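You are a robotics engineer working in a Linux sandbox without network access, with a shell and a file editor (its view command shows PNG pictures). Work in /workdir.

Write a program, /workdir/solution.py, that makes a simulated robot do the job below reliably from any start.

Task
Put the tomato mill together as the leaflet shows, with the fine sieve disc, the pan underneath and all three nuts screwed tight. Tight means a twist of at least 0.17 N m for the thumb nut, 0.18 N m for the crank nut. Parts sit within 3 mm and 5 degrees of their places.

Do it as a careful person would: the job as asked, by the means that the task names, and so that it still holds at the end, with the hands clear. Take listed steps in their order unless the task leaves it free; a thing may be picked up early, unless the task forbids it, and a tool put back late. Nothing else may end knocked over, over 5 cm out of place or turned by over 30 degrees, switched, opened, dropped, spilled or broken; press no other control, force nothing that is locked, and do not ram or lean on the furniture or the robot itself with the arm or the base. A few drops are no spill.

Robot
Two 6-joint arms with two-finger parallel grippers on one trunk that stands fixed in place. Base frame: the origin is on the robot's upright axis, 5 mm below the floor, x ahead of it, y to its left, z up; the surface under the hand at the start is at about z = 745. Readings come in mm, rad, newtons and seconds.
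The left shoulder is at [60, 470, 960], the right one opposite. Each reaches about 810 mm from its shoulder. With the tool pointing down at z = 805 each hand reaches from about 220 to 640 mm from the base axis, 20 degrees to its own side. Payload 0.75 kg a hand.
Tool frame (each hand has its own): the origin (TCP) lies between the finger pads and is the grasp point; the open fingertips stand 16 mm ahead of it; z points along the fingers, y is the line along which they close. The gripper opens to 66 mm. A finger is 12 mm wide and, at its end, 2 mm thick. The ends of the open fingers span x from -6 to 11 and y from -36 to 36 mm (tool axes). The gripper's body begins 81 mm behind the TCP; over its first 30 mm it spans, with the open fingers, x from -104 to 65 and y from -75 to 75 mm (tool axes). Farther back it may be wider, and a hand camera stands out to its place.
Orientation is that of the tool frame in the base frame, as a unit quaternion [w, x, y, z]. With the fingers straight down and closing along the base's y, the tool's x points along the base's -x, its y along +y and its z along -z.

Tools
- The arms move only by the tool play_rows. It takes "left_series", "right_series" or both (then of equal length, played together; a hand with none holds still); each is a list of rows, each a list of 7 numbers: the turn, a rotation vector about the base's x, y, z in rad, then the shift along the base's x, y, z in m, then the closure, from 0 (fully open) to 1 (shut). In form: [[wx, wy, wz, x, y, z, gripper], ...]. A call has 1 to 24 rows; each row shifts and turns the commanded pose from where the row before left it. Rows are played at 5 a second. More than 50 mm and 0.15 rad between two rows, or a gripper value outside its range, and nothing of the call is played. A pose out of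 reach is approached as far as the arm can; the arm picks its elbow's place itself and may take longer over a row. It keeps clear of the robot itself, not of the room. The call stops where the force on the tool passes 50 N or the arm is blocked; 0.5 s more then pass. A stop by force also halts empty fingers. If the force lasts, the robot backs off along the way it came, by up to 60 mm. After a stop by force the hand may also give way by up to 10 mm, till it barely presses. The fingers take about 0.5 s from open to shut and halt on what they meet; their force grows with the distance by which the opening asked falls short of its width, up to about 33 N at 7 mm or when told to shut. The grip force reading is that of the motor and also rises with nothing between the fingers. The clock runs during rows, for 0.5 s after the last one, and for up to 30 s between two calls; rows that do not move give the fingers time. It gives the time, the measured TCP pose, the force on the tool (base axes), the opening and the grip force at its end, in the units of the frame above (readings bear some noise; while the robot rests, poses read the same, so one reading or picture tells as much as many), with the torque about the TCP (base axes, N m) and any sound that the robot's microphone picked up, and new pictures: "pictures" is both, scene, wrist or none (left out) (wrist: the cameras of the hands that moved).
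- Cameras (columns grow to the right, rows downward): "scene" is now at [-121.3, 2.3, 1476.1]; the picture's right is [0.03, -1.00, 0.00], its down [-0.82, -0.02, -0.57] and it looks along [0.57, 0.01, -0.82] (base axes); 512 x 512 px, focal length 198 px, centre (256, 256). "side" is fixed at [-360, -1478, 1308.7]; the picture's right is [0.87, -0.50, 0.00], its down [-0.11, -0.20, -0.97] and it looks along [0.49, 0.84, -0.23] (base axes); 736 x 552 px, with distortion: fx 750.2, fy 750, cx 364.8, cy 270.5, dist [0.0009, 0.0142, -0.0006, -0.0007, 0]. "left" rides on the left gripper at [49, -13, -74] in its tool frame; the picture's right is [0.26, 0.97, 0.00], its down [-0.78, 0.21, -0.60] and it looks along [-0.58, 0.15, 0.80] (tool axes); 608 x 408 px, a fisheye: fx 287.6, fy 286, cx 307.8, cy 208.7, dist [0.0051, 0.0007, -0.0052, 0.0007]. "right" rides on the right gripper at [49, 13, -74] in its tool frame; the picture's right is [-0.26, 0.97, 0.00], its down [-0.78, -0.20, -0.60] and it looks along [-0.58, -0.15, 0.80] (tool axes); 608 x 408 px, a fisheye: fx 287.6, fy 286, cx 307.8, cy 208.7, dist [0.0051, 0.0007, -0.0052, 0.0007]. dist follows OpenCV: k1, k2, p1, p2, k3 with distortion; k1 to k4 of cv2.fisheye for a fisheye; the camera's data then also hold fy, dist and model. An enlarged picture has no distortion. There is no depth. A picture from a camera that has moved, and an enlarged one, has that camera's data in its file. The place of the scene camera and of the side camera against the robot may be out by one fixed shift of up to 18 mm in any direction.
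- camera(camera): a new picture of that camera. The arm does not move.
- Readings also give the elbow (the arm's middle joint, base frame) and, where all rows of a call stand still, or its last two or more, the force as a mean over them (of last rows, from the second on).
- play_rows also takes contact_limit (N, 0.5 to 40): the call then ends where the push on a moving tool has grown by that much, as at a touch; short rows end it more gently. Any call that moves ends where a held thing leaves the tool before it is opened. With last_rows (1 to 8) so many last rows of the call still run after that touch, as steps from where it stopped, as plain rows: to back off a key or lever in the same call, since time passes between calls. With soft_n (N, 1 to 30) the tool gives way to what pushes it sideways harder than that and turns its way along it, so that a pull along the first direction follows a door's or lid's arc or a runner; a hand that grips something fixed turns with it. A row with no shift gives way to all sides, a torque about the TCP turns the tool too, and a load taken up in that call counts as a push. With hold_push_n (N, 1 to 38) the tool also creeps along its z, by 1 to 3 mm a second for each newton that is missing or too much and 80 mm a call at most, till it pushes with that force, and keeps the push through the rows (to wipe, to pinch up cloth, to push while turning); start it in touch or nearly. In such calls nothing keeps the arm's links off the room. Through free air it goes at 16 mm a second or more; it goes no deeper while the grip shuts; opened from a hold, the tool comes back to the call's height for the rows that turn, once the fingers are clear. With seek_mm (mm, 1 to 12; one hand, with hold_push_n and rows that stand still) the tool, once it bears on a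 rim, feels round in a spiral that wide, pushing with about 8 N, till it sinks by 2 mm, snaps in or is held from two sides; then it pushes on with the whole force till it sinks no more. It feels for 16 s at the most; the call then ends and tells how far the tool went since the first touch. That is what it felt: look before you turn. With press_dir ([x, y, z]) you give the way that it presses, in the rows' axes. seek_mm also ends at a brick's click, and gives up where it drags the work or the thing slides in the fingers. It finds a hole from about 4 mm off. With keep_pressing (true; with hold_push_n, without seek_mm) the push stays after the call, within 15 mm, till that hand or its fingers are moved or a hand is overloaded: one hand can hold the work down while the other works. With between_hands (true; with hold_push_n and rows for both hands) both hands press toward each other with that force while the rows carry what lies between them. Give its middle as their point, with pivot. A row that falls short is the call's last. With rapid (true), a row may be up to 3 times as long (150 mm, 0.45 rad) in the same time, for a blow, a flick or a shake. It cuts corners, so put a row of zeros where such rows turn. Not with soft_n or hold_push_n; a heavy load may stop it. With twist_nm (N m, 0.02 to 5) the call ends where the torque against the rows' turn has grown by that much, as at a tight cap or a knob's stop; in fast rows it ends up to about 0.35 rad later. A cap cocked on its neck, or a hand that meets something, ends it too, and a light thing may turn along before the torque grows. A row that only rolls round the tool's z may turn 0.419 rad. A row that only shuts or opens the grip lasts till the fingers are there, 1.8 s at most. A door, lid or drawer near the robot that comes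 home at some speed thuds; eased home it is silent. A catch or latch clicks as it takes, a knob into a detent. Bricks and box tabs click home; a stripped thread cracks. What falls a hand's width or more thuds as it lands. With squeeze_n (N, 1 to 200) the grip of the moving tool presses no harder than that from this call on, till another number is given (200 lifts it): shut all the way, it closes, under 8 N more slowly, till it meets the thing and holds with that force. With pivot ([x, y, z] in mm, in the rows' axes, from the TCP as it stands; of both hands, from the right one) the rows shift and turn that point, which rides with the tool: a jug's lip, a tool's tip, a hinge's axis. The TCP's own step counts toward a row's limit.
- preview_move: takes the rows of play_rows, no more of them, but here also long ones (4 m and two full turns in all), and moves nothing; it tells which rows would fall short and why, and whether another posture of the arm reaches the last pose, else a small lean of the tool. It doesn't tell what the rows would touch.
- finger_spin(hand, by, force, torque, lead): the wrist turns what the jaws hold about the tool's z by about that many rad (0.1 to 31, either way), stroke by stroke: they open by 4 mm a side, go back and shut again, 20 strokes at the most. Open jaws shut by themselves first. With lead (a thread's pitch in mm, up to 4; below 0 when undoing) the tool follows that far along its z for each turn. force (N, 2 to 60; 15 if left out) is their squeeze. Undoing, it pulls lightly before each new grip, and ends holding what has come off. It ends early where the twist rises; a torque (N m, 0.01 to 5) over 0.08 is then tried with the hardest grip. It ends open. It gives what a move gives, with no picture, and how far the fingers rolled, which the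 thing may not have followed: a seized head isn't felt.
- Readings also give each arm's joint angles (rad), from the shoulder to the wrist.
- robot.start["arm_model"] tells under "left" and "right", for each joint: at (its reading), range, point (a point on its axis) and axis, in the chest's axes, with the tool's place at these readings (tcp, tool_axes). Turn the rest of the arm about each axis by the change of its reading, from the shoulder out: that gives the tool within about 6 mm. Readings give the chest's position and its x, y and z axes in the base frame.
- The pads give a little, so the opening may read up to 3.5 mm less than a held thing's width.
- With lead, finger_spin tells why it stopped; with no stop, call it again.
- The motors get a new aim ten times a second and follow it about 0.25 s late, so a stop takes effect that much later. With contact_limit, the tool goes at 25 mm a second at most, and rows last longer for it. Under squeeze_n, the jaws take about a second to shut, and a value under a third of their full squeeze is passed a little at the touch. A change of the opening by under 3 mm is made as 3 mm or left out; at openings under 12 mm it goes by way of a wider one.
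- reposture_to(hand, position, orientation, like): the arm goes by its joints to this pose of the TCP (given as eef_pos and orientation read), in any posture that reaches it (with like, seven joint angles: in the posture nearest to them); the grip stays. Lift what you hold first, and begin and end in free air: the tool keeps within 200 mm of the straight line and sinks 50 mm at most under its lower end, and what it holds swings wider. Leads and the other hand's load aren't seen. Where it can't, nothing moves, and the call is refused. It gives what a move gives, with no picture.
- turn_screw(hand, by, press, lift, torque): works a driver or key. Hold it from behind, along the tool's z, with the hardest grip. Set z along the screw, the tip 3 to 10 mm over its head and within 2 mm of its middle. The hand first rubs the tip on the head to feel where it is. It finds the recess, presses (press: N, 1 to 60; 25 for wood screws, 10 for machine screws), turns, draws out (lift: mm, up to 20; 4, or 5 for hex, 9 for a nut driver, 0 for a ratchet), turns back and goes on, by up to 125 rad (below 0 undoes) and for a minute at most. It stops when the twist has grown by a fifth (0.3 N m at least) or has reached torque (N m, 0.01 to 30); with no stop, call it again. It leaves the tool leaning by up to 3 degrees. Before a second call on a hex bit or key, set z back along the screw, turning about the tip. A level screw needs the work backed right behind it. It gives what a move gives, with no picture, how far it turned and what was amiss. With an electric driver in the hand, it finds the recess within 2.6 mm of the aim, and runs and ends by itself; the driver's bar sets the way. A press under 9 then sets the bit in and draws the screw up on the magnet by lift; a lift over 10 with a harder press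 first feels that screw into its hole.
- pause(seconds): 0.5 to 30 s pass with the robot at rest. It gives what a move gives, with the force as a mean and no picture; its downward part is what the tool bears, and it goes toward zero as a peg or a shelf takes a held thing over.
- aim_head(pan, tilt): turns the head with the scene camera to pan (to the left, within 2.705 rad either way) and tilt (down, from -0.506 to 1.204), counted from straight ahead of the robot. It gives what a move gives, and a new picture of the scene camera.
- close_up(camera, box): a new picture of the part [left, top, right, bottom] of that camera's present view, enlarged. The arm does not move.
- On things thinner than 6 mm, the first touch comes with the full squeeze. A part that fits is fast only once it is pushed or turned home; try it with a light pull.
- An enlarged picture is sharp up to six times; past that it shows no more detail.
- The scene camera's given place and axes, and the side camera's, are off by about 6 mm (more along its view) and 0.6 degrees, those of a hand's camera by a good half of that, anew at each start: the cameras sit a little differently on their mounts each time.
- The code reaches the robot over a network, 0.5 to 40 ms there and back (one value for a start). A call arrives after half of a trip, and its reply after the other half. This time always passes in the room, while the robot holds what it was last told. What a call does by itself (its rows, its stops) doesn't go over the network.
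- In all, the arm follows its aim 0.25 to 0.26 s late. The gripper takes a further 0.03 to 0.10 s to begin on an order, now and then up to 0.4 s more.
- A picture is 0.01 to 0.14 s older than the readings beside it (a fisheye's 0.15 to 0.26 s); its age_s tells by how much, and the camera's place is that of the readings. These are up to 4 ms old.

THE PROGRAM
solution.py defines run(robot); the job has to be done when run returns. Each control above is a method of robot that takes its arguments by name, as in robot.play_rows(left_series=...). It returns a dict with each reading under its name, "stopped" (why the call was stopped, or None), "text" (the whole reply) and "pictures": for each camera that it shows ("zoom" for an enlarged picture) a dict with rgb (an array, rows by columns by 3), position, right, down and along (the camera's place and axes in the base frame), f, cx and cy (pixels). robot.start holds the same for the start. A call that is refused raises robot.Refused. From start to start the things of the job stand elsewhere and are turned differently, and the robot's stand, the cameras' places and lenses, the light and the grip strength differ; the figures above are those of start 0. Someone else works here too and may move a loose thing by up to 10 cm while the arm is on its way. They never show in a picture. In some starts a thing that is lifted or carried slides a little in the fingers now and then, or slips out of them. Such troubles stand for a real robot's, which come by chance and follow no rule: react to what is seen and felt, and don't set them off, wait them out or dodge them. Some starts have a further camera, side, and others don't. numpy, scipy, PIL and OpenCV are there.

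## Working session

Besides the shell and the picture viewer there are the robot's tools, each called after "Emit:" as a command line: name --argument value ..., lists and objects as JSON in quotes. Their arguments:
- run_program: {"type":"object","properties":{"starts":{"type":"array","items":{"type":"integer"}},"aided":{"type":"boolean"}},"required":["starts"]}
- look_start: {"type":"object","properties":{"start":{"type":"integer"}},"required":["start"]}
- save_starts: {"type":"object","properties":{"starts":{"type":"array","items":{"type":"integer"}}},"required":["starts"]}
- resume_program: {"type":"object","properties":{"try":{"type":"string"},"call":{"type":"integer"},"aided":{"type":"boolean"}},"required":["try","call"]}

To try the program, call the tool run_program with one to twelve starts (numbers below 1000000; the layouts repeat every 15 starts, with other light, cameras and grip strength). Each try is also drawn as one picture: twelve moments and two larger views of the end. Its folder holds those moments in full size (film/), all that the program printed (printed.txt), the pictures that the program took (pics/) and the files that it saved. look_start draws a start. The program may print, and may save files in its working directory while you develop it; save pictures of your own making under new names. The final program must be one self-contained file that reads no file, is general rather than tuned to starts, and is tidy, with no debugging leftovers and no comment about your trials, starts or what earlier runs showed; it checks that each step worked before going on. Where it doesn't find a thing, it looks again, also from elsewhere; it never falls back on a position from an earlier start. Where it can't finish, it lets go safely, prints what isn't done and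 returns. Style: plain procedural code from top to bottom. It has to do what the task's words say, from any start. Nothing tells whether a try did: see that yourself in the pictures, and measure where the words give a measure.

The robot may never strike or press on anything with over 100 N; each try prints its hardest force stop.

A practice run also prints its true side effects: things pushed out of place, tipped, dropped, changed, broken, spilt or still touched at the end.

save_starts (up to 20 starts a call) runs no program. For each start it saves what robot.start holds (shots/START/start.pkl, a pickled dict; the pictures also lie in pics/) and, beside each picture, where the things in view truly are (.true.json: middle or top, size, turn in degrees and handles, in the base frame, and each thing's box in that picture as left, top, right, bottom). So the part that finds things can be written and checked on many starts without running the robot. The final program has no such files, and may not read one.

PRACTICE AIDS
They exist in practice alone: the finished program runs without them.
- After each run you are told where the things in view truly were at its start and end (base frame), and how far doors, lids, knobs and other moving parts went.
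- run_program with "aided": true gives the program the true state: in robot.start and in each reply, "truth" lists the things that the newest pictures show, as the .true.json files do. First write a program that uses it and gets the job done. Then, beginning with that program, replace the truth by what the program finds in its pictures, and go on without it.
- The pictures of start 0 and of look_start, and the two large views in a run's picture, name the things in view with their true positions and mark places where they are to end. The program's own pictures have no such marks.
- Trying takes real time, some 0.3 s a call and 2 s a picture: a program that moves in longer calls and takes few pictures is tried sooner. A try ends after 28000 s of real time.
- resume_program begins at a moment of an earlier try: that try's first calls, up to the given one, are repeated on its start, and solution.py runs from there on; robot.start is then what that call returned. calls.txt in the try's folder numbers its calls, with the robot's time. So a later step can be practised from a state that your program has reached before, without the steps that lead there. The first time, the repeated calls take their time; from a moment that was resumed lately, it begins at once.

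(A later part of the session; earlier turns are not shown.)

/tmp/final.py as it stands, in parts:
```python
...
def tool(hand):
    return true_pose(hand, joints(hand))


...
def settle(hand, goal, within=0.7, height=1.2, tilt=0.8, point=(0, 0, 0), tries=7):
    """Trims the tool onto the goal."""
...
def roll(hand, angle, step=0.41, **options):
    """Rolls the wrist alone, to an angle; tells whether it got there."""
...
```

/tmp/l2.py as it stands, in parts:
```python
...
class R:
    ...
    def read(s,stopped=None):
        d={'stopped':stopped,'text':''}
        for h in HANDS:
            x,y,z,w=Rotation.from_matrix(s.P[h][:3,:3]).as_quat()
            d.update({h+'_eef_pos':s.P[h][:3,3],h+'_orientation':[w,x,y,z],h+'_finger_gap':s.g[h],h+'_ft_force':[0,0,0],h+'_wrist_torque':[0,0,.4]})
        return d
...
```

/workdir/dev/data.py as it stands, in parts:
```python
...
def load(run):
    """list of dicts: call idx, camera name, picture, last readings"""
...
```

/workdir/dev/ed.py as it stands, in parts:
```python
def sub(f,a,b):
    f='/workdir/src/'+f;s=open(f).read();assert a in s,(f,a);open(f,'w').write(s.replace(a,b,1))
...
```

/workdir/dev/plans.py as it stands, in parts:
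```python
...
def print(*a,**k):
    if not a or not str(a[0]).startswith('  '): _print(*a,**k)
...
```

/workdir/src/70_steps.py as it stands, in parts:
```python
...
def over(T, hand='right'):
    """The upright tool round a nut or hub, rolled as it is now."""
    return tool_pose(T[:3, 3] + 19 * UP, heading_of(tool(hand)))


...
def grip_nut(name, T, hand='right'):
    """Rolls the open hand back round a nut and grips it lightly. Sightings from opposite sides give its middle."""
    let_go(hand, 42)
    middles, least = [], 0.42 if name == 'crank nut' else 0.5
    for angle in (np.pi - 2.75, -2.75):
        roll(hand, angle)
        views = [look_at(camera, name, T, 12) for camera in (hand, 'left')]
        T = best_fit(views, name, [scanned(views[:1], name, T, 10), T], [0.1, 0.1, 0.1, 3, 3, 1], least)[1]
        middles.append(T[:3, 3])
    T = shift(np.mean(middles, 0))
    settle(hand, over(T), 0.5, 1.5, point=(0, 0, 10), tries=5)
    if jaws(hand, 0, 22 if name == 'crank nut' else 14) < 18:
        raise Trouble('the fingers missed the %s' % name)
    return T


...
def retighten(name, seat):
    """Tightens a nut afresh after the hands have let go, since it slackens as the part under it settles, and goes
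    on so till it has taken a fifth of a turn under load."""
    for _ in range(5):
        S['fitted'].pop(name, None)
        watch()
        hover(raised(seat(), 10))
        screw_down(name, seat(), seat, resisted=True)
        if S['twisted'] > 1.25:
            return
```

```bash
cd /workdir && grep -n "blocked" -B14 -A6 runs/060_start60/out.txt | cut -c1-220; echo; grep -n "crank nut does not sit" -B12 -A3 runs/060_start57/out.txt | cut -c1-220
```

```text
191-767   see thumb nut [196, 197] 0.90 0.89 [2.2 88.3 159.4 yaw 92.5 tilt 0.0 0.0]
192-770   see thumb nut [198, 199] 0.89 0.90 [1.6 88.8 159.5 yaw 92.5 tilt 0.0 0.0]
193-776   left 6.4 22.8 66.1
194-784   see thumb nut [200, 201] 0.84 0.87 [3.1 88.7 158.4 yaw 92.5 tilt 0.0 0.0]
195-787   see thumb nut [202, 203] 0.88 0.88 [2.4 89.5 158.9 yaw 92.5 tilt 0.0 0.0]
196-793   left 5.6 23.1 66.1
197-801   see thumb nut [204, 205] 0.93 0.90 [3.8 88.6 157.9 yaw 92.5 tilt 0.0 0.0]
198-804   see thumb nut [206, 207] 0.91 0.92 [3.7 89.7 158.8 yaw 92.5 tilt 0.0 0.0]
199-808   left 5.3 22.4 66.1
200-816   see thumb nut [208, 209] 0.88 0.86 [3.8 88.4 156.6 yaw 92.5 tilt 0.0 0.0]
201-819   see thumb nut [210, 211] 0.90 0.88 [3.5 89.4 156.9 yaw 92.5 tilt 0.0 0.0]
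202-825   left 3.7 23.1 66.1
203-833   see thumb nut [212, 213] 0.87 0.87 [4.1 88.8 156.2 yaw 92.5 tilt 0.0 0.0]
204-836   see thumb nut [214, 215] 0.50 0.36 [10.3 89.1 156.3 yaw 92.5 tilt 0.0 0.0]
205:840 Trying again, as the right arm stopped: stopped in row 1 (right hand): the arm was blocked (hand on something outside); the commanded pose is now the measured one.
206-858   search frame [(0.48, [282, -64], 0), (0.2, [475, -227], 0), (0.2, [397, -1], 0)]
207-858   see frame [216] 0.51 [282.7 -64.9 744.2 yaw -98.1 tilt -0.0 0.0]
208-858   see frame [216] 0.80 [282.8 -64.9 743.9 yaw -104.5 tilt 0.0 0.0]
209-858   see frame [216] 0.37 [479.3 -250.5 743.9 yaw -8.8 tilt 0.0 0.0]
210-859   see frame [222] 0.80 0.80 [282.7 -64.9 744.0 yaw -104.5 tilt -0.0 0.0]
211-865   see frame [223] 0.67 0.67 [282.0 -64.4 744.1 yaw -104.4 tilt 0.0 0.0]

313-1240   see frame [291] 0.55 0.54 [290.1 -55.9 747.1 yaw -99.1 tilt -0.1 0.1]
314-1247   YAW stroke crank-mill 1.0 crank-rotor 1.0 nut-rotor 78.0 A 146.0 B -179.0 z 194.1
315-1253   see crank nut [292, 293] 0.65 0.57 [0.0 -1.8 175.3 yaw -15.6 tilt 0.1 0.1]
316-1256   see crank nut [294, 295] 0.58 0.58 [-1.4 0.0 175.0 yaw -15.6 tilt 0.1 0.1]
317-1262   GRIPZ 193.6
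318-1262   left -0.4 24.8 39.3
319-1278   TIGHTEN [0.03, 0.07, 0.04, 0.0, 0.08, 0.08, 0.04, 0.07, 0.04, 0.1, 0.23, 0.26, 0.32, 0.32, 0.35] 0.245 24.4
320-1278 The crank nut is tight: the wrist reads 0.33 N m.
321-1292   see frame [296] 0.72 0.72 [290.9 -58.7 747.2 yaw -99.0 tilt -0.1 0.1]
322-1293   see frame [297] 0.44 0.36 [290.6 -57.0 747.2 yaw -99.0 tilt -0.1 0.1]
323-1295   see crank nut [298, 299] 0.61 0.73 [-2.6 -0.0 177.2 yaw -17.1 tilt -0.1 0.1]
324-1295   FITTED crank nut [-2.6 -0.0 177.2 yaw -17.1 tilt -0.1 0.1] [-1.8 -3.3 -1.7]
325:1295 Trying again, as the crank nut does not sit in its place.
326-1311   search frame [(0.43, [289, -55], 0), (0.01, [234, -16], 0), (-0.0, [471, -8], 0)]
327-1311   see frame [300] 0.81 [289.7 -55.6 747.3 yaw -99.3 tilt -0.1 0.1]
328-1311   see frame [300] 0.81 [289.3 -55.5 747.6 yaw -99.4 tilt -0.0 -0.0]
```

```bash
cd /workdir && sed -n 1,100p src/70_steps.py; cat dev/trace.py | head -30
```

```text
# ---------------------------------------------------------------- the steps

SAG = ry(-3.5)
KNOB_HEIGHT = 177


def check_seat(cameras, name, seat, within=3.):
    """Looks whether the part that was let go sits in its place; if not, it counts as loose where it is.
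    The crank sags until its nut is on."""
    T = seat() @ rz(yaw_of(inv(seat()) @ S['let go'][0][1]))
    expected = T @ SAG if name == 'crank' else T
    T = see(cameras, name, expected, LYING, 12 if name == 'pan' else 4, 4)
    miss = between(T, seat())
    print('  FITTED', name, ps(inv(S['mill']) @ T), miss[3:].round(1))  # DEV
    if norm(miss[3:]) > within or tilt_of(inv(expected) @ T) > 4 or (name == 'pan' and abs(miss[2]) > 0.05):
        S['loose'][name] = [T]
        raise Trouble('the %s does not sit in its place' % name)
    S['fitted'][name], S['let go'] = inv(S['mill']) @ T, []


def bring(hand, T):
    """Carries the held part to a pose over the mill, and looks at both."""
    travel(hand, eased(hand, holding_at(hand, T)), 215 + (tool(hand) - tool(hand) @ S['held'][hand])[2, 3])
    play(hand, [], rest=1)
    if hand == 'right':
        see_mill_from_both_sides()
    see_held(hand)
    if hand == 'left':
        see_mill(hand, angle=0)


def fit_pan(hand='left'):
    """The pan would pivot in a grip on its handle. So it is carried by its wall, and then slid in by the handle."""
    def seat():
        return on_mill(9.6)

    def nose_up(x, angle=9.5):
        return S['mill'] @ shift(x - 48, 0, 0) @ ry(-angle) @ shift(48, 0, 0)

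    T = find(hand, 'pan')
    x, y, _ = (inv(S['mill']) @ T)[:3, 3]
    if not (-170 < x < 30 and abs(y) < 25 and abs(yaw_of(inv(S['mill']) @ T)) < 15):
        pick_up(hand, 'pan', T, wall_grip(155, 51.3, 36, 7, 90), 2.5)
        T = S['mill'] @ shift(-145, 0, 0)
        travel(hand, holding_at(hand, raised(T, 14)), 130, 25)
        lower(hand, T)
        let_go(hand)
        move(hand, tool(hand) @ shift(0, 0, -50), speed=15)
    grip = grip_on('pan', 0, 45 if 'bar' in S['fitted'] else 15)
    approach(hand, T @ grip)
    S['let go'] = [('pan', T)]
    see_mill(hand, 6, 2)
    grasp(hand, 'pan', T, grip, GRIPS['pan'][1])
    S['width'][hand] = np.inf
    if (inv(S['mill']) @ T)[0, 3] < -100:
        move(hand, holding_at(hand, nose_up(-135)), speed=4)
        settle(hand, holding_at(hand, nose_up(-135)), 2, 1.5, 2)
        view = look_at(hand, 'pan', nose_up(-135), 10)
        tipped = scan([view], SHAPES['pan'], [nose_up(-135, angle) for angle in range(15)], 5, 1)[1]
        print('  tipped', view['id'], ps(inv(S['mill']) @ tipped), gap(hand))  # DEV
        truth('catch pan')  # DEV
        if tilt_of(tipped) < 5.5:
            S['loose']['pan'] = [nose_up(-135, 0)]
            raise Trouble("the pan's nose did not come up")
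        move(hand, holding_at(hand, nose_up(-75)), speed=8)
        move(hand, *[holding_at(hand, seat() @ shift(x, 0, 2)) for x in (-40, -8)], speed=6)
    S['loose']['pan'] = [seat()]
    move(hand, holding_at(hand, raised(seat(), 2)), speed=3)
    settle(hand, holding_at(hand, raised(seat(), 1)), height=2, point=S['held'][hand][:3, 3])
    let_go(hand, 60)
    move(hand, tool(hand) @ shift(40, 0, -50), speed=12, rest=1)
    truth('pan', 'frame')  # DEV
    see_mill(hand)
    check_seat([hand], 'pan', seat, 1.8)


def fit_part(name, hand, seat, free):
    """Lowers a part onto its seat, from a height at which it is free of all that guides it."""
    def turned_seat(height=0):
        return raised(facing(hand, name, seat(), inv(S['held'][hand])), height)

    if hand == 'right':
        watch()
    take(hand, name, seat(), free)
    bring(hand, turned_seat(free + (18 if hand == 'right' else 65)))
    if name == 'crank':
        rotor = see(HANDS, 'rotor', S['mill'] @ S['fitted']['rotor'], [0.5, 0.5, 5, 1, 1, 0.3], 1, 20)
        S['fitted']['rotor'] = inv(S['mill']) @ rotor
    S['loose'][name] = [turned_seat()]
    insert(hand, turned_seat, free, 4)
    let_go(hand, 50)
    move(hand, raised(tool(hand), 45), speed=12, rest=1)
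    if hand == 'left':
        park(hand)
        see_mill('scene')
        watch()
        hover(on_mill(120))
    else:
        see_mill_from_both_sides()
    check_seat(HANDS, name, seat, 4 if name in ('spring', 'crank') else 3)
import sys,pickle
exec(open('src/10_arm.py').read())
np.set_printoptions(precision=1,suppress=True,linewidth=200,floatmode='fixed')
run,h,a,b=sys.argv[1],sys.argv[2],int(sys.argv[3]),int(sys.argv[4])
L=pickle.load(open(run+'/log.pkl','rb'))
def pose(r): S['now']=r;return read_pose(h)
P=pose(L[0][2])
for i,(n,kw,r) in enumerate(L):
    if h+'_eef_pos' not in r: continue
    T=pose(r)
    if a<=i<=b and (h+'_series' in kw or n!='play_rows'):
        C=P
        for row in kw.get(h+'_series',[]): C=stepped(C,np.array(row[:6])*[1,1,1,1000,1000,1000])
        print(i,len(kw.get(h+'_series',[])),'dc',np.round((inverse(h,C)-inverse(h,P))*1000).astype(int),'dq',np.round((inverse(h,T)-inverse(h,P))*1000).astype(int),T[:3,3],'q12',inverse(h,T)[1:3].round(2).tolist(),'F',r[h+'_ft_force'],r[h+'_wrist_torque'][2],r[h+'_finger_gap'],(r['stopped'] or '')[:60])
    P=T
```

```bash
cd /workdir && python3 dev/trace.py runs/060_start60 right 805 842 | cut -c1-230; sed -n 175,192p runs/060_start60/out.txt | cut -c1-200; ls runs/060_start60 | grep -v "state_" | head -8; sed -n 1,40p dev/devtools.py; cat dev/show.py
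```

```text
805 1 dc [ -5   0  -1  10  -2 -11] dq [ -1   1  -2   3  -4 -15] [370.2 -61.1 921.4] q12 [0.61, 1.12] F [0.4, 1.8, 0.2] -0.01 42.0 
806 1 dc [-4  0 -1  3  5 -1] dq [-2 -1  1  1  1 -4] [370.4 -61.9 921.5] q12 [0.61, 1.12] F [-4.1, -6.0, -2.4] -0.01 42.0 
807 1 dc [-3  0  0  2  1  5] dq [-4  1 -3  6  3  1] [371.4 -62.5 922.0] q12 [0.61, 1.12] F [-6.4, -7.7, -1.7] -0.01 42.0 
808 2 dc [0 0 0 0 0 0] dq [ 1  0 -2 -1  1  1] [371.6 -62.2 922.9] q12 [0.61, 1.12] F [-8.1, -10.2, -1.5] -0.02 22.4 
809 1 dc [0 3 2 0 0 0] dq [0 0 0 0 0 0] [371.6 -62.2 922.9] q12 [0.61, 1.12] F [-1.8, -1.7, 0.2] 0.0 22.4 
810 19 dc [   7   -8   13  -19  -15 5567] dq [   3   -2    8   -6   -8 5555] [371.3 -62.3 921.7] q12 [0.61, 1.13] F [-0.3, -0.7, -0.2] 0.04 22.4 
811 1 dc [ 8 -2 -6 -9  7 -2] dq [ 1  4 -7 -3  8  2] [371.2 -62.3 921.8] q12 [0.62, 1.12] F [-6.8, -10.9, -3.1] 0.02 22.4 
812 2 dc [0 0 0 0 0 0] dq [ 1 -1  1 -2 -2  1] [371.4 -62.3 921.8] q12 [0.61, 1.12] F [2.4, 1.4, 2.2] 0.03 34.3 
813 2 dc [0 0 0 0 0 0] dq [ 0  1 -2  0  1  0] [371.7 -62.2 921.8] q12 [0.62, 1.12] F [5.3, 6.6, 1.3] 0.01 42.3 
814 6 dc [    5   -46    80   -13   -93 -2398] dq [    2    -2    18     3   -22 -2402] [370.2 -61.2 917.3] q12 [0.61, 1.14] F [9.6, 13.6, 0.7] 0.03 42.3 
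817 8 dc [   -2   -41    71     5   -83 -3144] dq [   -2     1   -17     4    28 -3138] [369.6 -62.4 921.9] q12 [0.62, 1.12] F [-3.7, -5.5, -2.5] -0.05 42.3 
820 1 dc [-2  0  4  2 -8 -6] dq [  1   0   0  -1  -1 -12] [369.8 -62.1 921.9] q12 [0.62, 1.12] F [-1.5, -0.6, -0.7] -0.01 42.3 
821 1 dc [-3  0  4  3 -7  3] dq [-2  0  0  0 -3  1] [370.8 -62.1 921.8] q12 [0.62, 1.12] F [-3.2, -3.2, -1.2] 0.03 42.3 
822 1 dc [-2  0  4  2 -5  3] dq [-2 -1  2  4 -8  1] [371.9 -61.3 922.0] q12 [0.61, 1.12] F [0.8, 2.1, 1.3] 0.02 42.3 
823 1 dc [ 0  0  5 -1 -1  1] dq [-3  1  5  4 -4 -2] [372.1 -62.1 920.2] q12 [0.62, 1.13] F [4.9, 5.3, 2.6] 0.03 42.3 
824 1 dc [ 4  0  0 -4  5  2] dq [ 2  1 -1 -4  5  3] [371.3 -62.6 920.1] q12 [0.62, 1.12] F [-0.9, -2.4, -0.4] 0.02 42.3 
825 2 dc [0 0 0 0 0 0] dq [ 0 -1 10  0 -8 -2] [370.9 -63.2 917.9] q12 [0.61, 1.13] F [-3.9, -5.1, -0.4] 0.03 23.1 
826 1 dc [0 3 2 0 0 0] dq [0 0 0 0 0 0] [370.9 -63.2 917.9] q12 [0.61, 1.13] F [3.7, 5.3, 0.8] 0.02 23.1 
827 19 dc [   7   -4    6  -18   -7 5557] dq [   4   -7   15  -10  -16 5549] [370.9 -63.6 917.0] q12 [0.61, 1.15] F [-6.6, -7.3, 0.6] 0.03 23.1 
828 1 dc [ 4 -7  3 -8 -6 -2] dq [ 2  3 -5 -5  6  7] [370.8 -63.6 917.1] q12 [0.61, 1.14] F [-6.4, -9.2, -1.6] 0.02 23.1 
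829 2 dc [0 0 0 0 0 0] dq [ 0  2 -4 -1  4 -1] [371.0 -63.6 917.1] q12 [0.61, 1.14] F [2.0, 3.2, 0.5] -0.02 35.0 
830 2 dc [0 0 0 0 0 0] dq [0 0 0 0 0 0] [371.1 -63.6 917.1] q12 [0.61, 1.14] F [1.8, 3.3, 1.5] 0.01 42.0 
831 6 dc [    5   -49    85   -12  -100 -2398] dq [    5    -2    21     4   -25 -2401] [368.3 -62.0 912.0] q12 [0.61, 1.16] F [6.9, 9.0, -2.0] 0.04 42.0 
834 8 dc [   -2   -43    75     6   -89 -3145] dq [   40     2   -29    21    33 -3134] [348.6 -47.1 919.7] q12 [0.61, 1.13] F [-6.9, 1.3, -0.5] -0.16 41.6 
837 10 dc [ -8 -24  12   5   2 -28] dq [ -2  -6   5   2   2 -31] [348.2 -48.5 921.4] q12 [0.61, 1.14] F [5.1, 19.2, 0.2] -0.05 41.3 
838 1 dc [-36  -2   7  -9  -1  -9] dq [ -3  -3   4   6  -3 -12] [348.4 -48.9 921.6] q12 [0.6, 1.14] F [1.9, 22.4, 0.6] -0.11 40.6 
839 1 dc [-34  -4  12 -12  -4  -1] dq [ 0 -1  2  0 -3 -1] [348.7 -48.8 921.7] q12 [0.6, 1.14] F [-1.3, 25.2, 1.7] -0.11 39.9 
840 1 dc [-34  -7  17 -12  -5   0] dq [-10  -3  -1   0   5  -3] [352.6 -52.1 923.7] q12 [0.6, 1.14] F [-3.6, -5.3, -1.5] 0.0 42.3 stopped in row 1 (right hand): the arm was blocked (hand on 
841 1 dc [0 0 0 0 0 0] dq [ 4 -1  1  1  1 -1] [350.5 -51.2 923.6] q12 [0.6, 1.14] F [-6.3, -8.8, -1.9] 0.02 42.3 
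842 2 dc [0 0 0 0 0 0] dq [0 0 0 0 0 0] [350.4 -51.2 923.6] q12 [0.6, 1.14] F [-1.7, -2.7, -0.4] 0.01 54.2 
711   see thumb nut [182, 183] 0.93 0.93 0.85 0.89 [449.3 -221.9 752.9 yaw 0.0 tilt -0.0 -0.0]
711   see thumb nut [183] 0.95 [449.3 -221.9 752.9 yaw 0.1 tilt 0.0 -0.0]
713   at grip thumb nut 0 [0.56 0.66 1.6  0.01 0.91 0.03] [-0.7 -0.5 -1.1]
721   see frame [184] 0.79 0.79 [282.6 -50.2 744.1 yaw -92.5 tilt -0.0 0.0]
722   see frame [185] 0.84 0.85 [282.7 -50.5 744.2 yaw -92.5 tilt -0.0 0.0]
724   see thumb nut [186, 187] 0.47 0.57 [-2.6 89.4 199.8 yaw 116.0 tilt -0.3 -0.1]
724   see thumb nut [186, 187] 0.57 0.33 0.88 0.92 0.34 [1.6 91.3 199.2 yaw 115.7 tilt -0.5 -0.8]
724   held thumb nut [1.8 -3.8 0.6 yaw -0.3 tilt -0.8 0.8] 22.0
726   see tip [188, 189] 0.78 0.78 [0.3 87.5 164.7 yaw 0.0 tilt 0.0 0.0]
729   see thumb nut [190, 191] 0.91 0.90 [-0.3 85.6 174.8 yaw 115.4 tilt 0.2 0.2]
729   held thumb nut [0.0 0.5 -0.1 yaw 0.0 tilt 0.2 -0.0] 22.0
737   lowered 0.8 [0.  0.2] 2
744   pressed [-62.0 1.8 154.0 yaw 179.4 tilt 56.5 -0.1] [-12.7, 23.5, 25.0]
750   see thumb nut [192, 193] 0.83 0.82 [1.5 87.8 160.3 yaw 92.5 tilt 0.0 0.0]
753   see thumb nut [194, 195] 0.90 0.91 [1.4 88.4 160.5 yaw 92.5 tilt 0.0 0.0]
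759   left 7.4 22.8 66.1
767   see thumb nut [196, 197] 0.90 0.89 [2.2 88.3 159.4 yaw 92.5 tilt 0.0 0.0]
770   see thumb nut [198, 199] 0.89 0.90 [1.6 88.8 159.5 yaw 92.5 tilt 0.0 0.0]
calls.txt
film
film.png
log.pkl
out.txt
pics
printed.txt
solution.py
import pickle as _pk
_VIEWS=[]
_snap=snap
def snap(camera,box):
    v=_snap(camera,box)
    v['id']=len(_VIEWS)
    _VIEWS.append({k:(a.copy() if hasattr(a,'copy') else a) for k,a in v.items() if k!='rgb'}|{'call':S['robot'].n,'tag':S.get('tag',''),'fits':[]})
    cv2.imwrite('v_%03d.jpg'%v['id'],v['rgb'][...,::-1],[cv2.IMWRITE_JPEG_QUALITY,97,cv2.IMWRITE_JPEG_SAMPLING_FACTOR,cv2.IMWRITE_JPEG_SAMPLING_FACTOR_444])
    return v
_fit=fit
def fit(views,shape,T,*a,**k):
    f,N=_fit(views,shape,T,*a,**k)
    name=([n for n in SHAPES if SHAPES[n] is shape]+['?'])[0]
    for v in views:
        if v['rgb'].shape[1]<1000: _VIEWS[v['id']]['fits'].append((name,T,N,f))
    return f,N
def save_state(name):
    _pk.dump({k:v for k,v in S.items() if k not in('robot','lens','now')}|{'now':{k:v for k,v in S['now'].items() if k!='pictures'},'lens':{c:{a:(b if a!='rgb' else b.shape) for a,b in p.items()} for c,p in S['lens'].items()},'call':S['robot'].n},open('state_%s.pkl'%name,'wb'))
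def save_views():
    _pk.dump(_VIEWS,open('views.pkl','wb'))
def load_state(robot,blob=None):
    import base64
    S.update(_pk.loads(base64.b64decode(blob or BLOB)));S['robot']=robot;robot.n=S['call']
    for p in S['lens'].values(): p['rgb']=np.zeros(p['rgb'],'u1')
    if 'left_eef_pos' in robot.start: S['now']=robot.start
def ps(T):
    return '[%.1f %.1f %.1f yaw %.1f tilt %.1f %.1f]'%(*T[:3,3],yaw_of(T),*np.degrees(T[:2,2]))
def truth(*names):
    for t in S['robot'].camera(camera='scene').get('truth',[]):
        if any(n in t['name'] for n in names): print('   TRUE',t['name'],t['centre'],t.get('yaw',0)+90,t.get('tilt'),t['foot_top_z'])
def trace(*a):
    print(S['robot'].n,*a,file=open('trace.txt','a'))
_print=print
def print(*a,**k):
    if 'file' in k: return _print(*a,**k)
    _print(S['robot'].n if 'robot' in S else '',*a,file=open('trace.txt','a'),**k)
    _print(S['robot'].n if 'robot' in S else '',*a,file=open('out.txt','a'),**k)
    if not (a and str(a[0]).startswith('  ')): _print(*a,**k)
# usage: show.py RUN SIZE COLS ids...   (draws the last fit of each shape in these views)
exec(open('/workdir/dev/off.py').read())
V=views(sys.argv[1]);ids=[]
for a in sys.argv[4:]:
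    if ':' in a: x,y=a.split(':');ids+=list(range(len(V)))[int(x):int(y) if y else None]
    else: ids.append(int(a))
ims=[]
for i in ids:
    v=V[i];F={n:(N,f) for n,T,N,f in v['fits'] if n!='?'}
    ims.append(draw(v,[(n,F[n][0]) for n in F],int(sys.argv[2]),'c%d '%v['call']+' '.join('%s %.2f'%(n,F[n][1]) for n in F)))
grid(ims,int(sys.argv[3]))
```

```bash
cd /workdir && grep -n "def best_fit" -A22 src/40_see.py; grep -n "def scanned" -A14 src/40_see.py; grep -n "def settle" -A40 src/10_arm.py
```

```text
283:def settle(hand, goal, within=0.7, height=1.2, tilt=0.8, point=(0, 0, 0), tries=7):
284-    """Trims the tool onto the goal."""
285-    weights = 1 / np.r_[np.radians([tilt, tilt, tilt / 2]), within, within, height]
286-    for attempt in range(tries):
287-        error = between(tool(hand) @ shift(point), goal @ shift(point))
288-        if max(norm(part) for part in np.split(error * weights, [3, 5])) < 1:
289-            break
290-        J = jacobian(hand, point)
291-        change = correction(J, error, weights)
292-        if norm((error - J @ change) * weights) > 0.8 and attempt < tries - 2:
293-            move(hand, goal, speed=3)
294-        else:
295-            nudge(hand, 0.7 * change)
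296-
297-
298-def roll(hand, angle, step=0.41, **options):
299-    """Rolls the wrist alone, to an angle; tells whether it got there."""
300-    aim = joints(hand) + S['lag'][hand]
301-    count = int(abs(angle - aim[5]) / step) + 1
302-    row = np.r_[forward(hand, aim)[:3, 2] * (angle - aim[5]) / count, 0, 0, 0, S['closure'][hand]].tolist()
303-    stopped = any(send(hand, [row] * min(count - first, 24), **options) for first in range(0, count, 24))
304-    S['lag'][hand] = slack(aim).mean(0) if stopped else np.r_[aim[:5], angle] - joints(hand)
305-    return not stopped
306-
307-
308-def jaws(hand, opening, squeeze=200):
309-    """Opens the fingers to so many mm, or shuts them at 0."""
310-    S['closure'][hand] = float(np.clip(1 - opening / 66, 0, 1))
311-    play(hand, [], rest=2, squeeze_n=squeeze)
312-    return gap(hand)
313-
314-
```

```bash
cd /workdir && grep -n "def let_go" -A16 src/60_handle.py; grep -n "def nudge" -A16 src/10_arm.py; grep -n "def correction" -A16 src/10_arm.py; cat > /tmp/sink.py <<'EOF'
import pickle,glob,numpy as np,sys
for d in sorted(glob.glob('runs/%s_start*'%sys.argv[1])):
    L=pickle.load(open(d+'/log.pkl','rb'))
    R=[(i,kw,r) for i,(n,kw,r) in enumerate(L) if n=='play_rows' and 'right_series' in kw]
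    out=[];zs=None
    for k,(i,kw,r) in enumerate(R):
        rows=np.array(kw['right_series']);turn=rows[:,2].sum()
        if rows[-1,6]==1 and k and np.array(R[k-1][1]['right_series'])[-1,6]<1: zs=R[k-1][2]['right_eef_pos'][2];ks=k
        if zs and 40<r['right_finger_gap']<44 and 1.8<turn<2.6 and k-ks<9 and abs(rows[:,3:6]).max()==0:
            out.append('%.0f/%.0f/%.0f'%(R[k-1][2]['right_eef_pos'][2]-zs,r['right_eef_pos'][2]-zs,R[k+1][2]['right_eef_pos'][2]-zs))
    print(d[5:],' '.join(out))
EOF
python3 /tmp/sink.py 060
```

```text
371:def let_go(hand, opening=0):
372-    relax(hand)
373-    if hand in S['held']:
374-        S['let go'] = [(S['holding'][hand], tool(hand) @ S['held'].pop(hand))]
375-    jaws(hand, gap(hand) + 12)
376-    if opening:
377-        jaws(hand, opening)
378-
379-
380-def put_down(hand, T):
381-    if norm((holding_at(hand, T) - tool(hand))[:3, 3] * [6, 6, 1]) > 70:
382-        travel(hand, holding_at(hand, raised(T, 45)), OVER_ALL)
383-    if S['holding'][hand] not in ('rotor', 'spring'):
384-        move(hand, holding_at(hand, raised(T, 10)), speed=8)
385-    lower(hand, T)
386-    let_go(hand)
387-    S['loose'].setdefault(S['holding'][hand], []).insert(0, T)
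275:def nudge(hand, change):
276-    """Turns the joints by a little, keeping any push."""
277-    q, lag = joints(hand), S['lag'][hand]
278-    back, ahead = slack(q)
279-    lead = np.clip(lag + change * [1, 3, 1, 1, 1, 1], np.minimum(back, lag), np.maximum(ahead, lag))
280-    play(hand, [q + change + lead])
281-
282-
283-def settle(hand, goal, within=0.7, height=1.2, tilt=0.8, point=(0, 0, 0), tries=7):
284-    """Trims the tool onto the goal."""
285-    weights = 1 / np.r_[np.radians([tilt, tilt, tilt / 2]), within, within, height]
286-    for attempt in range(tries):
287-        error = between(tool(hand) @ shift(point), goal @ shift(point))
288-        if max(norm(part) for part in np.split(error * weights, [3, 5])) < 1:
289-            break
290-        J = jacobian(hand, point)
291-        change = correction(J, error, weights)
270:def correction(J, error, weights):
271-    """The change of the joints that takes an error out. The shoulder sticks, so the others make it."""
272-    return np.linalg.lstsq(J * weights[:, None] * [1, 0, 1, 1, 1, 1], error * weights, rcond=1e-9)[0]
273-
274-
275-def nudge(hand, change):
276-    """Turns the joints by a little, keeping any push."""
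277-    q, lag = joints(hand), S['lag'][hand]
278-    back, ahead = slack(q)
279-    lead = np.clip(lag + change * [1, 3, 1, 1, 1, 1], np.minimum(back, lag), np.maximum(ahead, lag))
280-    play(hand, [q + change + lead])
281-
282-
283-def settle(hand, goal, within=0.7, height=1.2, tilt=0.8, point=(0, 0, 0), tries=7):
284-    """Trims the tool onto the goal."""
285-    weights = 1 / np.r_[np.radians([tilt, tilt, tilt / 2]), within, within, height]
286-    for attempt in range(tries):
060_start33 -0/-0/-0 -0/-0/-0 0/0/0 -1/-1/-1 -1/-0/-1 -0/-0/-0 -1/0/-0 -1/-2/-1 -0/-0/-1 -2/-4/-2 -4/-3/-4 -1/-1/0 -2/-2/-2 0/-0/0 -1/-0/-0 -1/-1/-1 -0/-0/0 -1/-1/-1
060_start46 -1/-1/-0 -1/-0/-0 -0/-0/-0 -1/-1/-1 -1/-0/-1 -1/-1/-1 -1/-1/-1 0/5/1 -1/0/1 -1/0/2 -1/-1/-3 -1/0/-0 -0/-0/-1 -2/-2/-2 -0/-0/-0 -0/0/-1 -1/-2/-2 -2/-1/-1 -1/-1/-1 -0/-0/1 -1/-1/-1
060_start53 -1/-1/-1 -1/-1/-1 -1/-2/-2 -0/-1/-1 -1/-0/-0 -1/-1/-1 -1/-1/-0 -1/-1/-1 -0/0/2 1/2/2 -2/1/-1 -2/-2/-1 -0/-1/-0 -1/-1/-0 -2/-2/-1 -4/-2/1 -1/-2/-1 -1/-1/-1 -1/-1/-1 -2/-2/-2 -1/-1/-1 -1/-1/-1 -1/-2/-2 -1/-1/-1 -1/-1/-1
060_start54 -0/0/0 -0/-0/-0 -1/-0/-1 -1/-1/-0 -2/-2/-1 -0/-0/-0 -0/-0/-0 -1/-1/-3 1/1/1 -1/-1/-1 -1/-1/-2 -1/-2/-2 -1/-1/-1 -0/0/0 -0/-1/-1 -1/-3/-0 0/-0/0 -1/-1/0 0/-0/-0 1/1/1 -0/-2/-1 -0/-0/0 0/-0/0
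060_start55 -0/-1/-2 -1/-0/-1 -1/-1/-0 -1/-1/-1 -0/-1/-1 -1/-1/-1 -1/-1/-1 -1/-1/-2 -2/-2/-4 -1/-1/-2 -1/3/-1 -1/-1/-3 -2/2/-3 -1/-1/-2 0/-2/-3 -0/-1/-2 -1/-2/-2 -2/-2/-2 -2/-2/-2 -1/-1/-1 -1/-2/-2
060_start56 -1/-0/0 -1/-0/-0 -1/-1/-1 -1/-0/-0 -1/-1/-0 -1/-0/-1 -1/-2/-2 1/1/2 -2/-2/-2 -2/-1/-1 1/2/2 -1/-0/-0 -1/-1/-1 -1/-1/-1 -1/-1/-1 -0/-1/-1 0/1/0 -2/-2/-2
060_start57 -2/-1/-4 -2/-2/-3 -1/-1/-2 -2/-2/-3 -1/-1/-1 -1/-0/-0 -2/-2/-2 -2/-2/-2 -1/-1/-1 -2/-2/-1 -1/-1/-1 1/1/1 -1/-1/1 -1/0/0 -1/-1/-1
060_start60 -1/-1/-1 -0/-0/-1 -1/-1/-2 -1/-1/-1 -1/-1/-0 -0/-0/0 -1/-1/-1 -0/-1/-1 -1/-3/-1 -1/-3/3 -2/-6/-1 -0/-5/-0 -3/-8/-0 -1/-1/-2 -0/-0/-1 -0/-1/-1 -1/-1/-1 0/-0/-0 -2/-2/-2 -1/-2/-2 -1/-1/1 -0/-1/0 -1/-1/-0
060_start61 -1/-1/0 -1/-1/-1 -1/-1/-0 -1/-1/-1 -1/-1/0 -1/-1/-0 -1/-0/1 -0/-1/0 -2/-2/-2 -1/-1/1 -1/-1/-0 -1/-1/0 -2/-2/-1 -1/-1/1 -0/-0/-0 -1/-0/0 -1/-1/-2 -1/-0/-0 -0/0/0 -0/-0/-0 -1/-1/-2
060_start62 -0/-0/-0 0/0/0 -1/-1/-1 -0/-0/-0 -1/-1/-1 -0/-0/-0 -0/-0/-0 -1/-1/-1 -1/-1/-1 -1/-1/1 -1/-1/-1 -0/0/0 1/1/1 -1/-1/-2 -3/-3/-4 -2/-2/-2 -1/-1/-1 -2/1/1 -1/-1/-1 -2/-2/-2 -2/-2/-2
060_start63 -1/-1/-0 -0/-1/0 -1/-1/-0 -0/0/-0 -1/-2/-1 -0/-1/-1 -1/-2/-2 -1/0/0 -1/-0/-0 -2/-2/-2 -0/1/0 -0/-0/0 -0/0/1 -1/-1/-1 -0/-1/0 -3/-3/-3 -0/-0/-1 0/0/1 -1/-1/-1
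060_start64 -1/-2/-2 -2/-2/-2 -1/-1/-2 -1/-1/-1 -2/-2/-2 -2/-1/-2 -1/-0/-2 -3/-2/-2 -2/-2/-2 -1/0/0 -2/-1/-1 -2/-4/-2 -2/-2/-1 -1/-1/-1 -3/-3/-3 -1/-1/-1 -1/-1/-1 -3/-3/-2
```

```bash
cd /workdir && cat > /tmp/p.py <<'EOF'
exec(open('dev/ed.py').read())
f='70_steps.py'
sub(f,'''    for angle in (np.pi - 2.75, -2.75):
        roll(hand, angle)
''','''    for angle in (np.pi - 2.75, -2.75):
        if (over(T) - tool(hand))[2, 3] > 3:
            settle(hand, over(T), 1.5, 1.5, tries=3)
        roll(hand, angle)
''')
sub(f,"S['twisted'] > 1.25","S['twisted'] > 1.2")
EOF
python3 /tmp/p.py && cat dev/final.py && python3 dev/final.py && wc -l solution.py && grep -n "DEV\|truth\|save_state\|open(\|pickle\|globals\|start [0-9]\|run [0-9]" solution.py; awk 'length>120' solution.py | wc -l; python3 -m pyflakes solution.py 2>&1 | head; head -40 solution.py; rm -rf /tmp/src_v61; cp -r src /tmp/src_v61; cp solution.py /tmp/final_v61.py
```

```text
import glob,re,sys
s=''.join(open(f).read() for f in sorted(glob.glob('/workdir/src/[0-8]*.py')))
s=''.join(l for l in s.splitlines(True) if not l.rstrip().endswith('# DEV'))
for a,b in (("            take_stock(calibrate(robot))","        take_stock(calibrate(robot))"),("STEPS[S['done']:globals().get('LAST')]","STEPS")):
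    assert a in s,a
    s=s.replace(a,b)
out=sys.argv[1] if len(sys.argv)>1 else '/workdir/solution.py'
open(out,'w').write(s)
compile(s,out,'exec')
for i,l in enumerate(s.splitlines()):
    if len(l)>120 or re.search(r'DEV|truth|trace|save_state|globals|\bps\(',l): print(i+1,len(l),l)
print(len(s.splitlines()),'lines')
1808 lines
1808 solution.py
0
python3.13: No module named pyflakes
"""Puts the tomato mill together as its leaflet shows.

The arms and cameras are calibrated against each other, and things are measured by fitting their edges to pictures.
The mill is drawn within reach of both arms; then each part is fitted and checked. The steps are listed at the end.
"""
import itertools

import cv2
import numpy as np
from scipy.optimize import least_squares
from scipy.spatial import ConvexHull
from scipy.spatial.transform import Rotation

HANDS = ('left', 'right')
CAMERAS = HANDS + ('scene',)
SIDE = {'left': 1, 'right': -1}
UP = np.array([0., 0., 1.])
LEVEL = np.eye(3)[:2]

# The middle of the table, and how thick the boards are on which the parts lie, in mm.
MIDDLE = np.array([480., 0., 745.])
BOARD = 9.6

# The arms, in mm.
SHOULDER = {hand: np.array([60., 470. * SIDE[hand], 960.]) for hand in HANDS}
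UPPER_ARM = np.array([59.55, 0., 300.])
FOREARM, WRIST = 300., 199.8

# What the program knows: the robot, its newest readings, the calibration and where the things are.
S = {}


class Trouble(Exception):
    """A step did not work out."""


# ---------------------------------------------------------------- poses (4 x 4 matrices, mm)

def shift(x, y=None, z=None):
    T = np.eye(4)
```

```bash
cd /workdir && cat > /tmp/lint.py <<'EOF'
import symtable,builtins,ast,re
s=open('/workdir/solution.py').read()
top=symtable.symtable(s,'s','exec');G={x.get_name() for x in top.get_symbols() if x.is_assigned() or x.is_imported() or x.is_namespace()}
used=set()
def walk(t):
    for x in t.get_symbols():
        if x.is_referenced() and (x.is_global() or t is top):
            used.add(x.get_name())
            if x.get_name() not in G and not hasattr(builtins,x.get_name()): print('undefined',t.get_name(),x.get_name())
    for c in t.get_children(): walk(c)
walk(top);print('unused',G-used)
EOF
python3 /tmp/lint.py
```

```text
unused {'run'}
```

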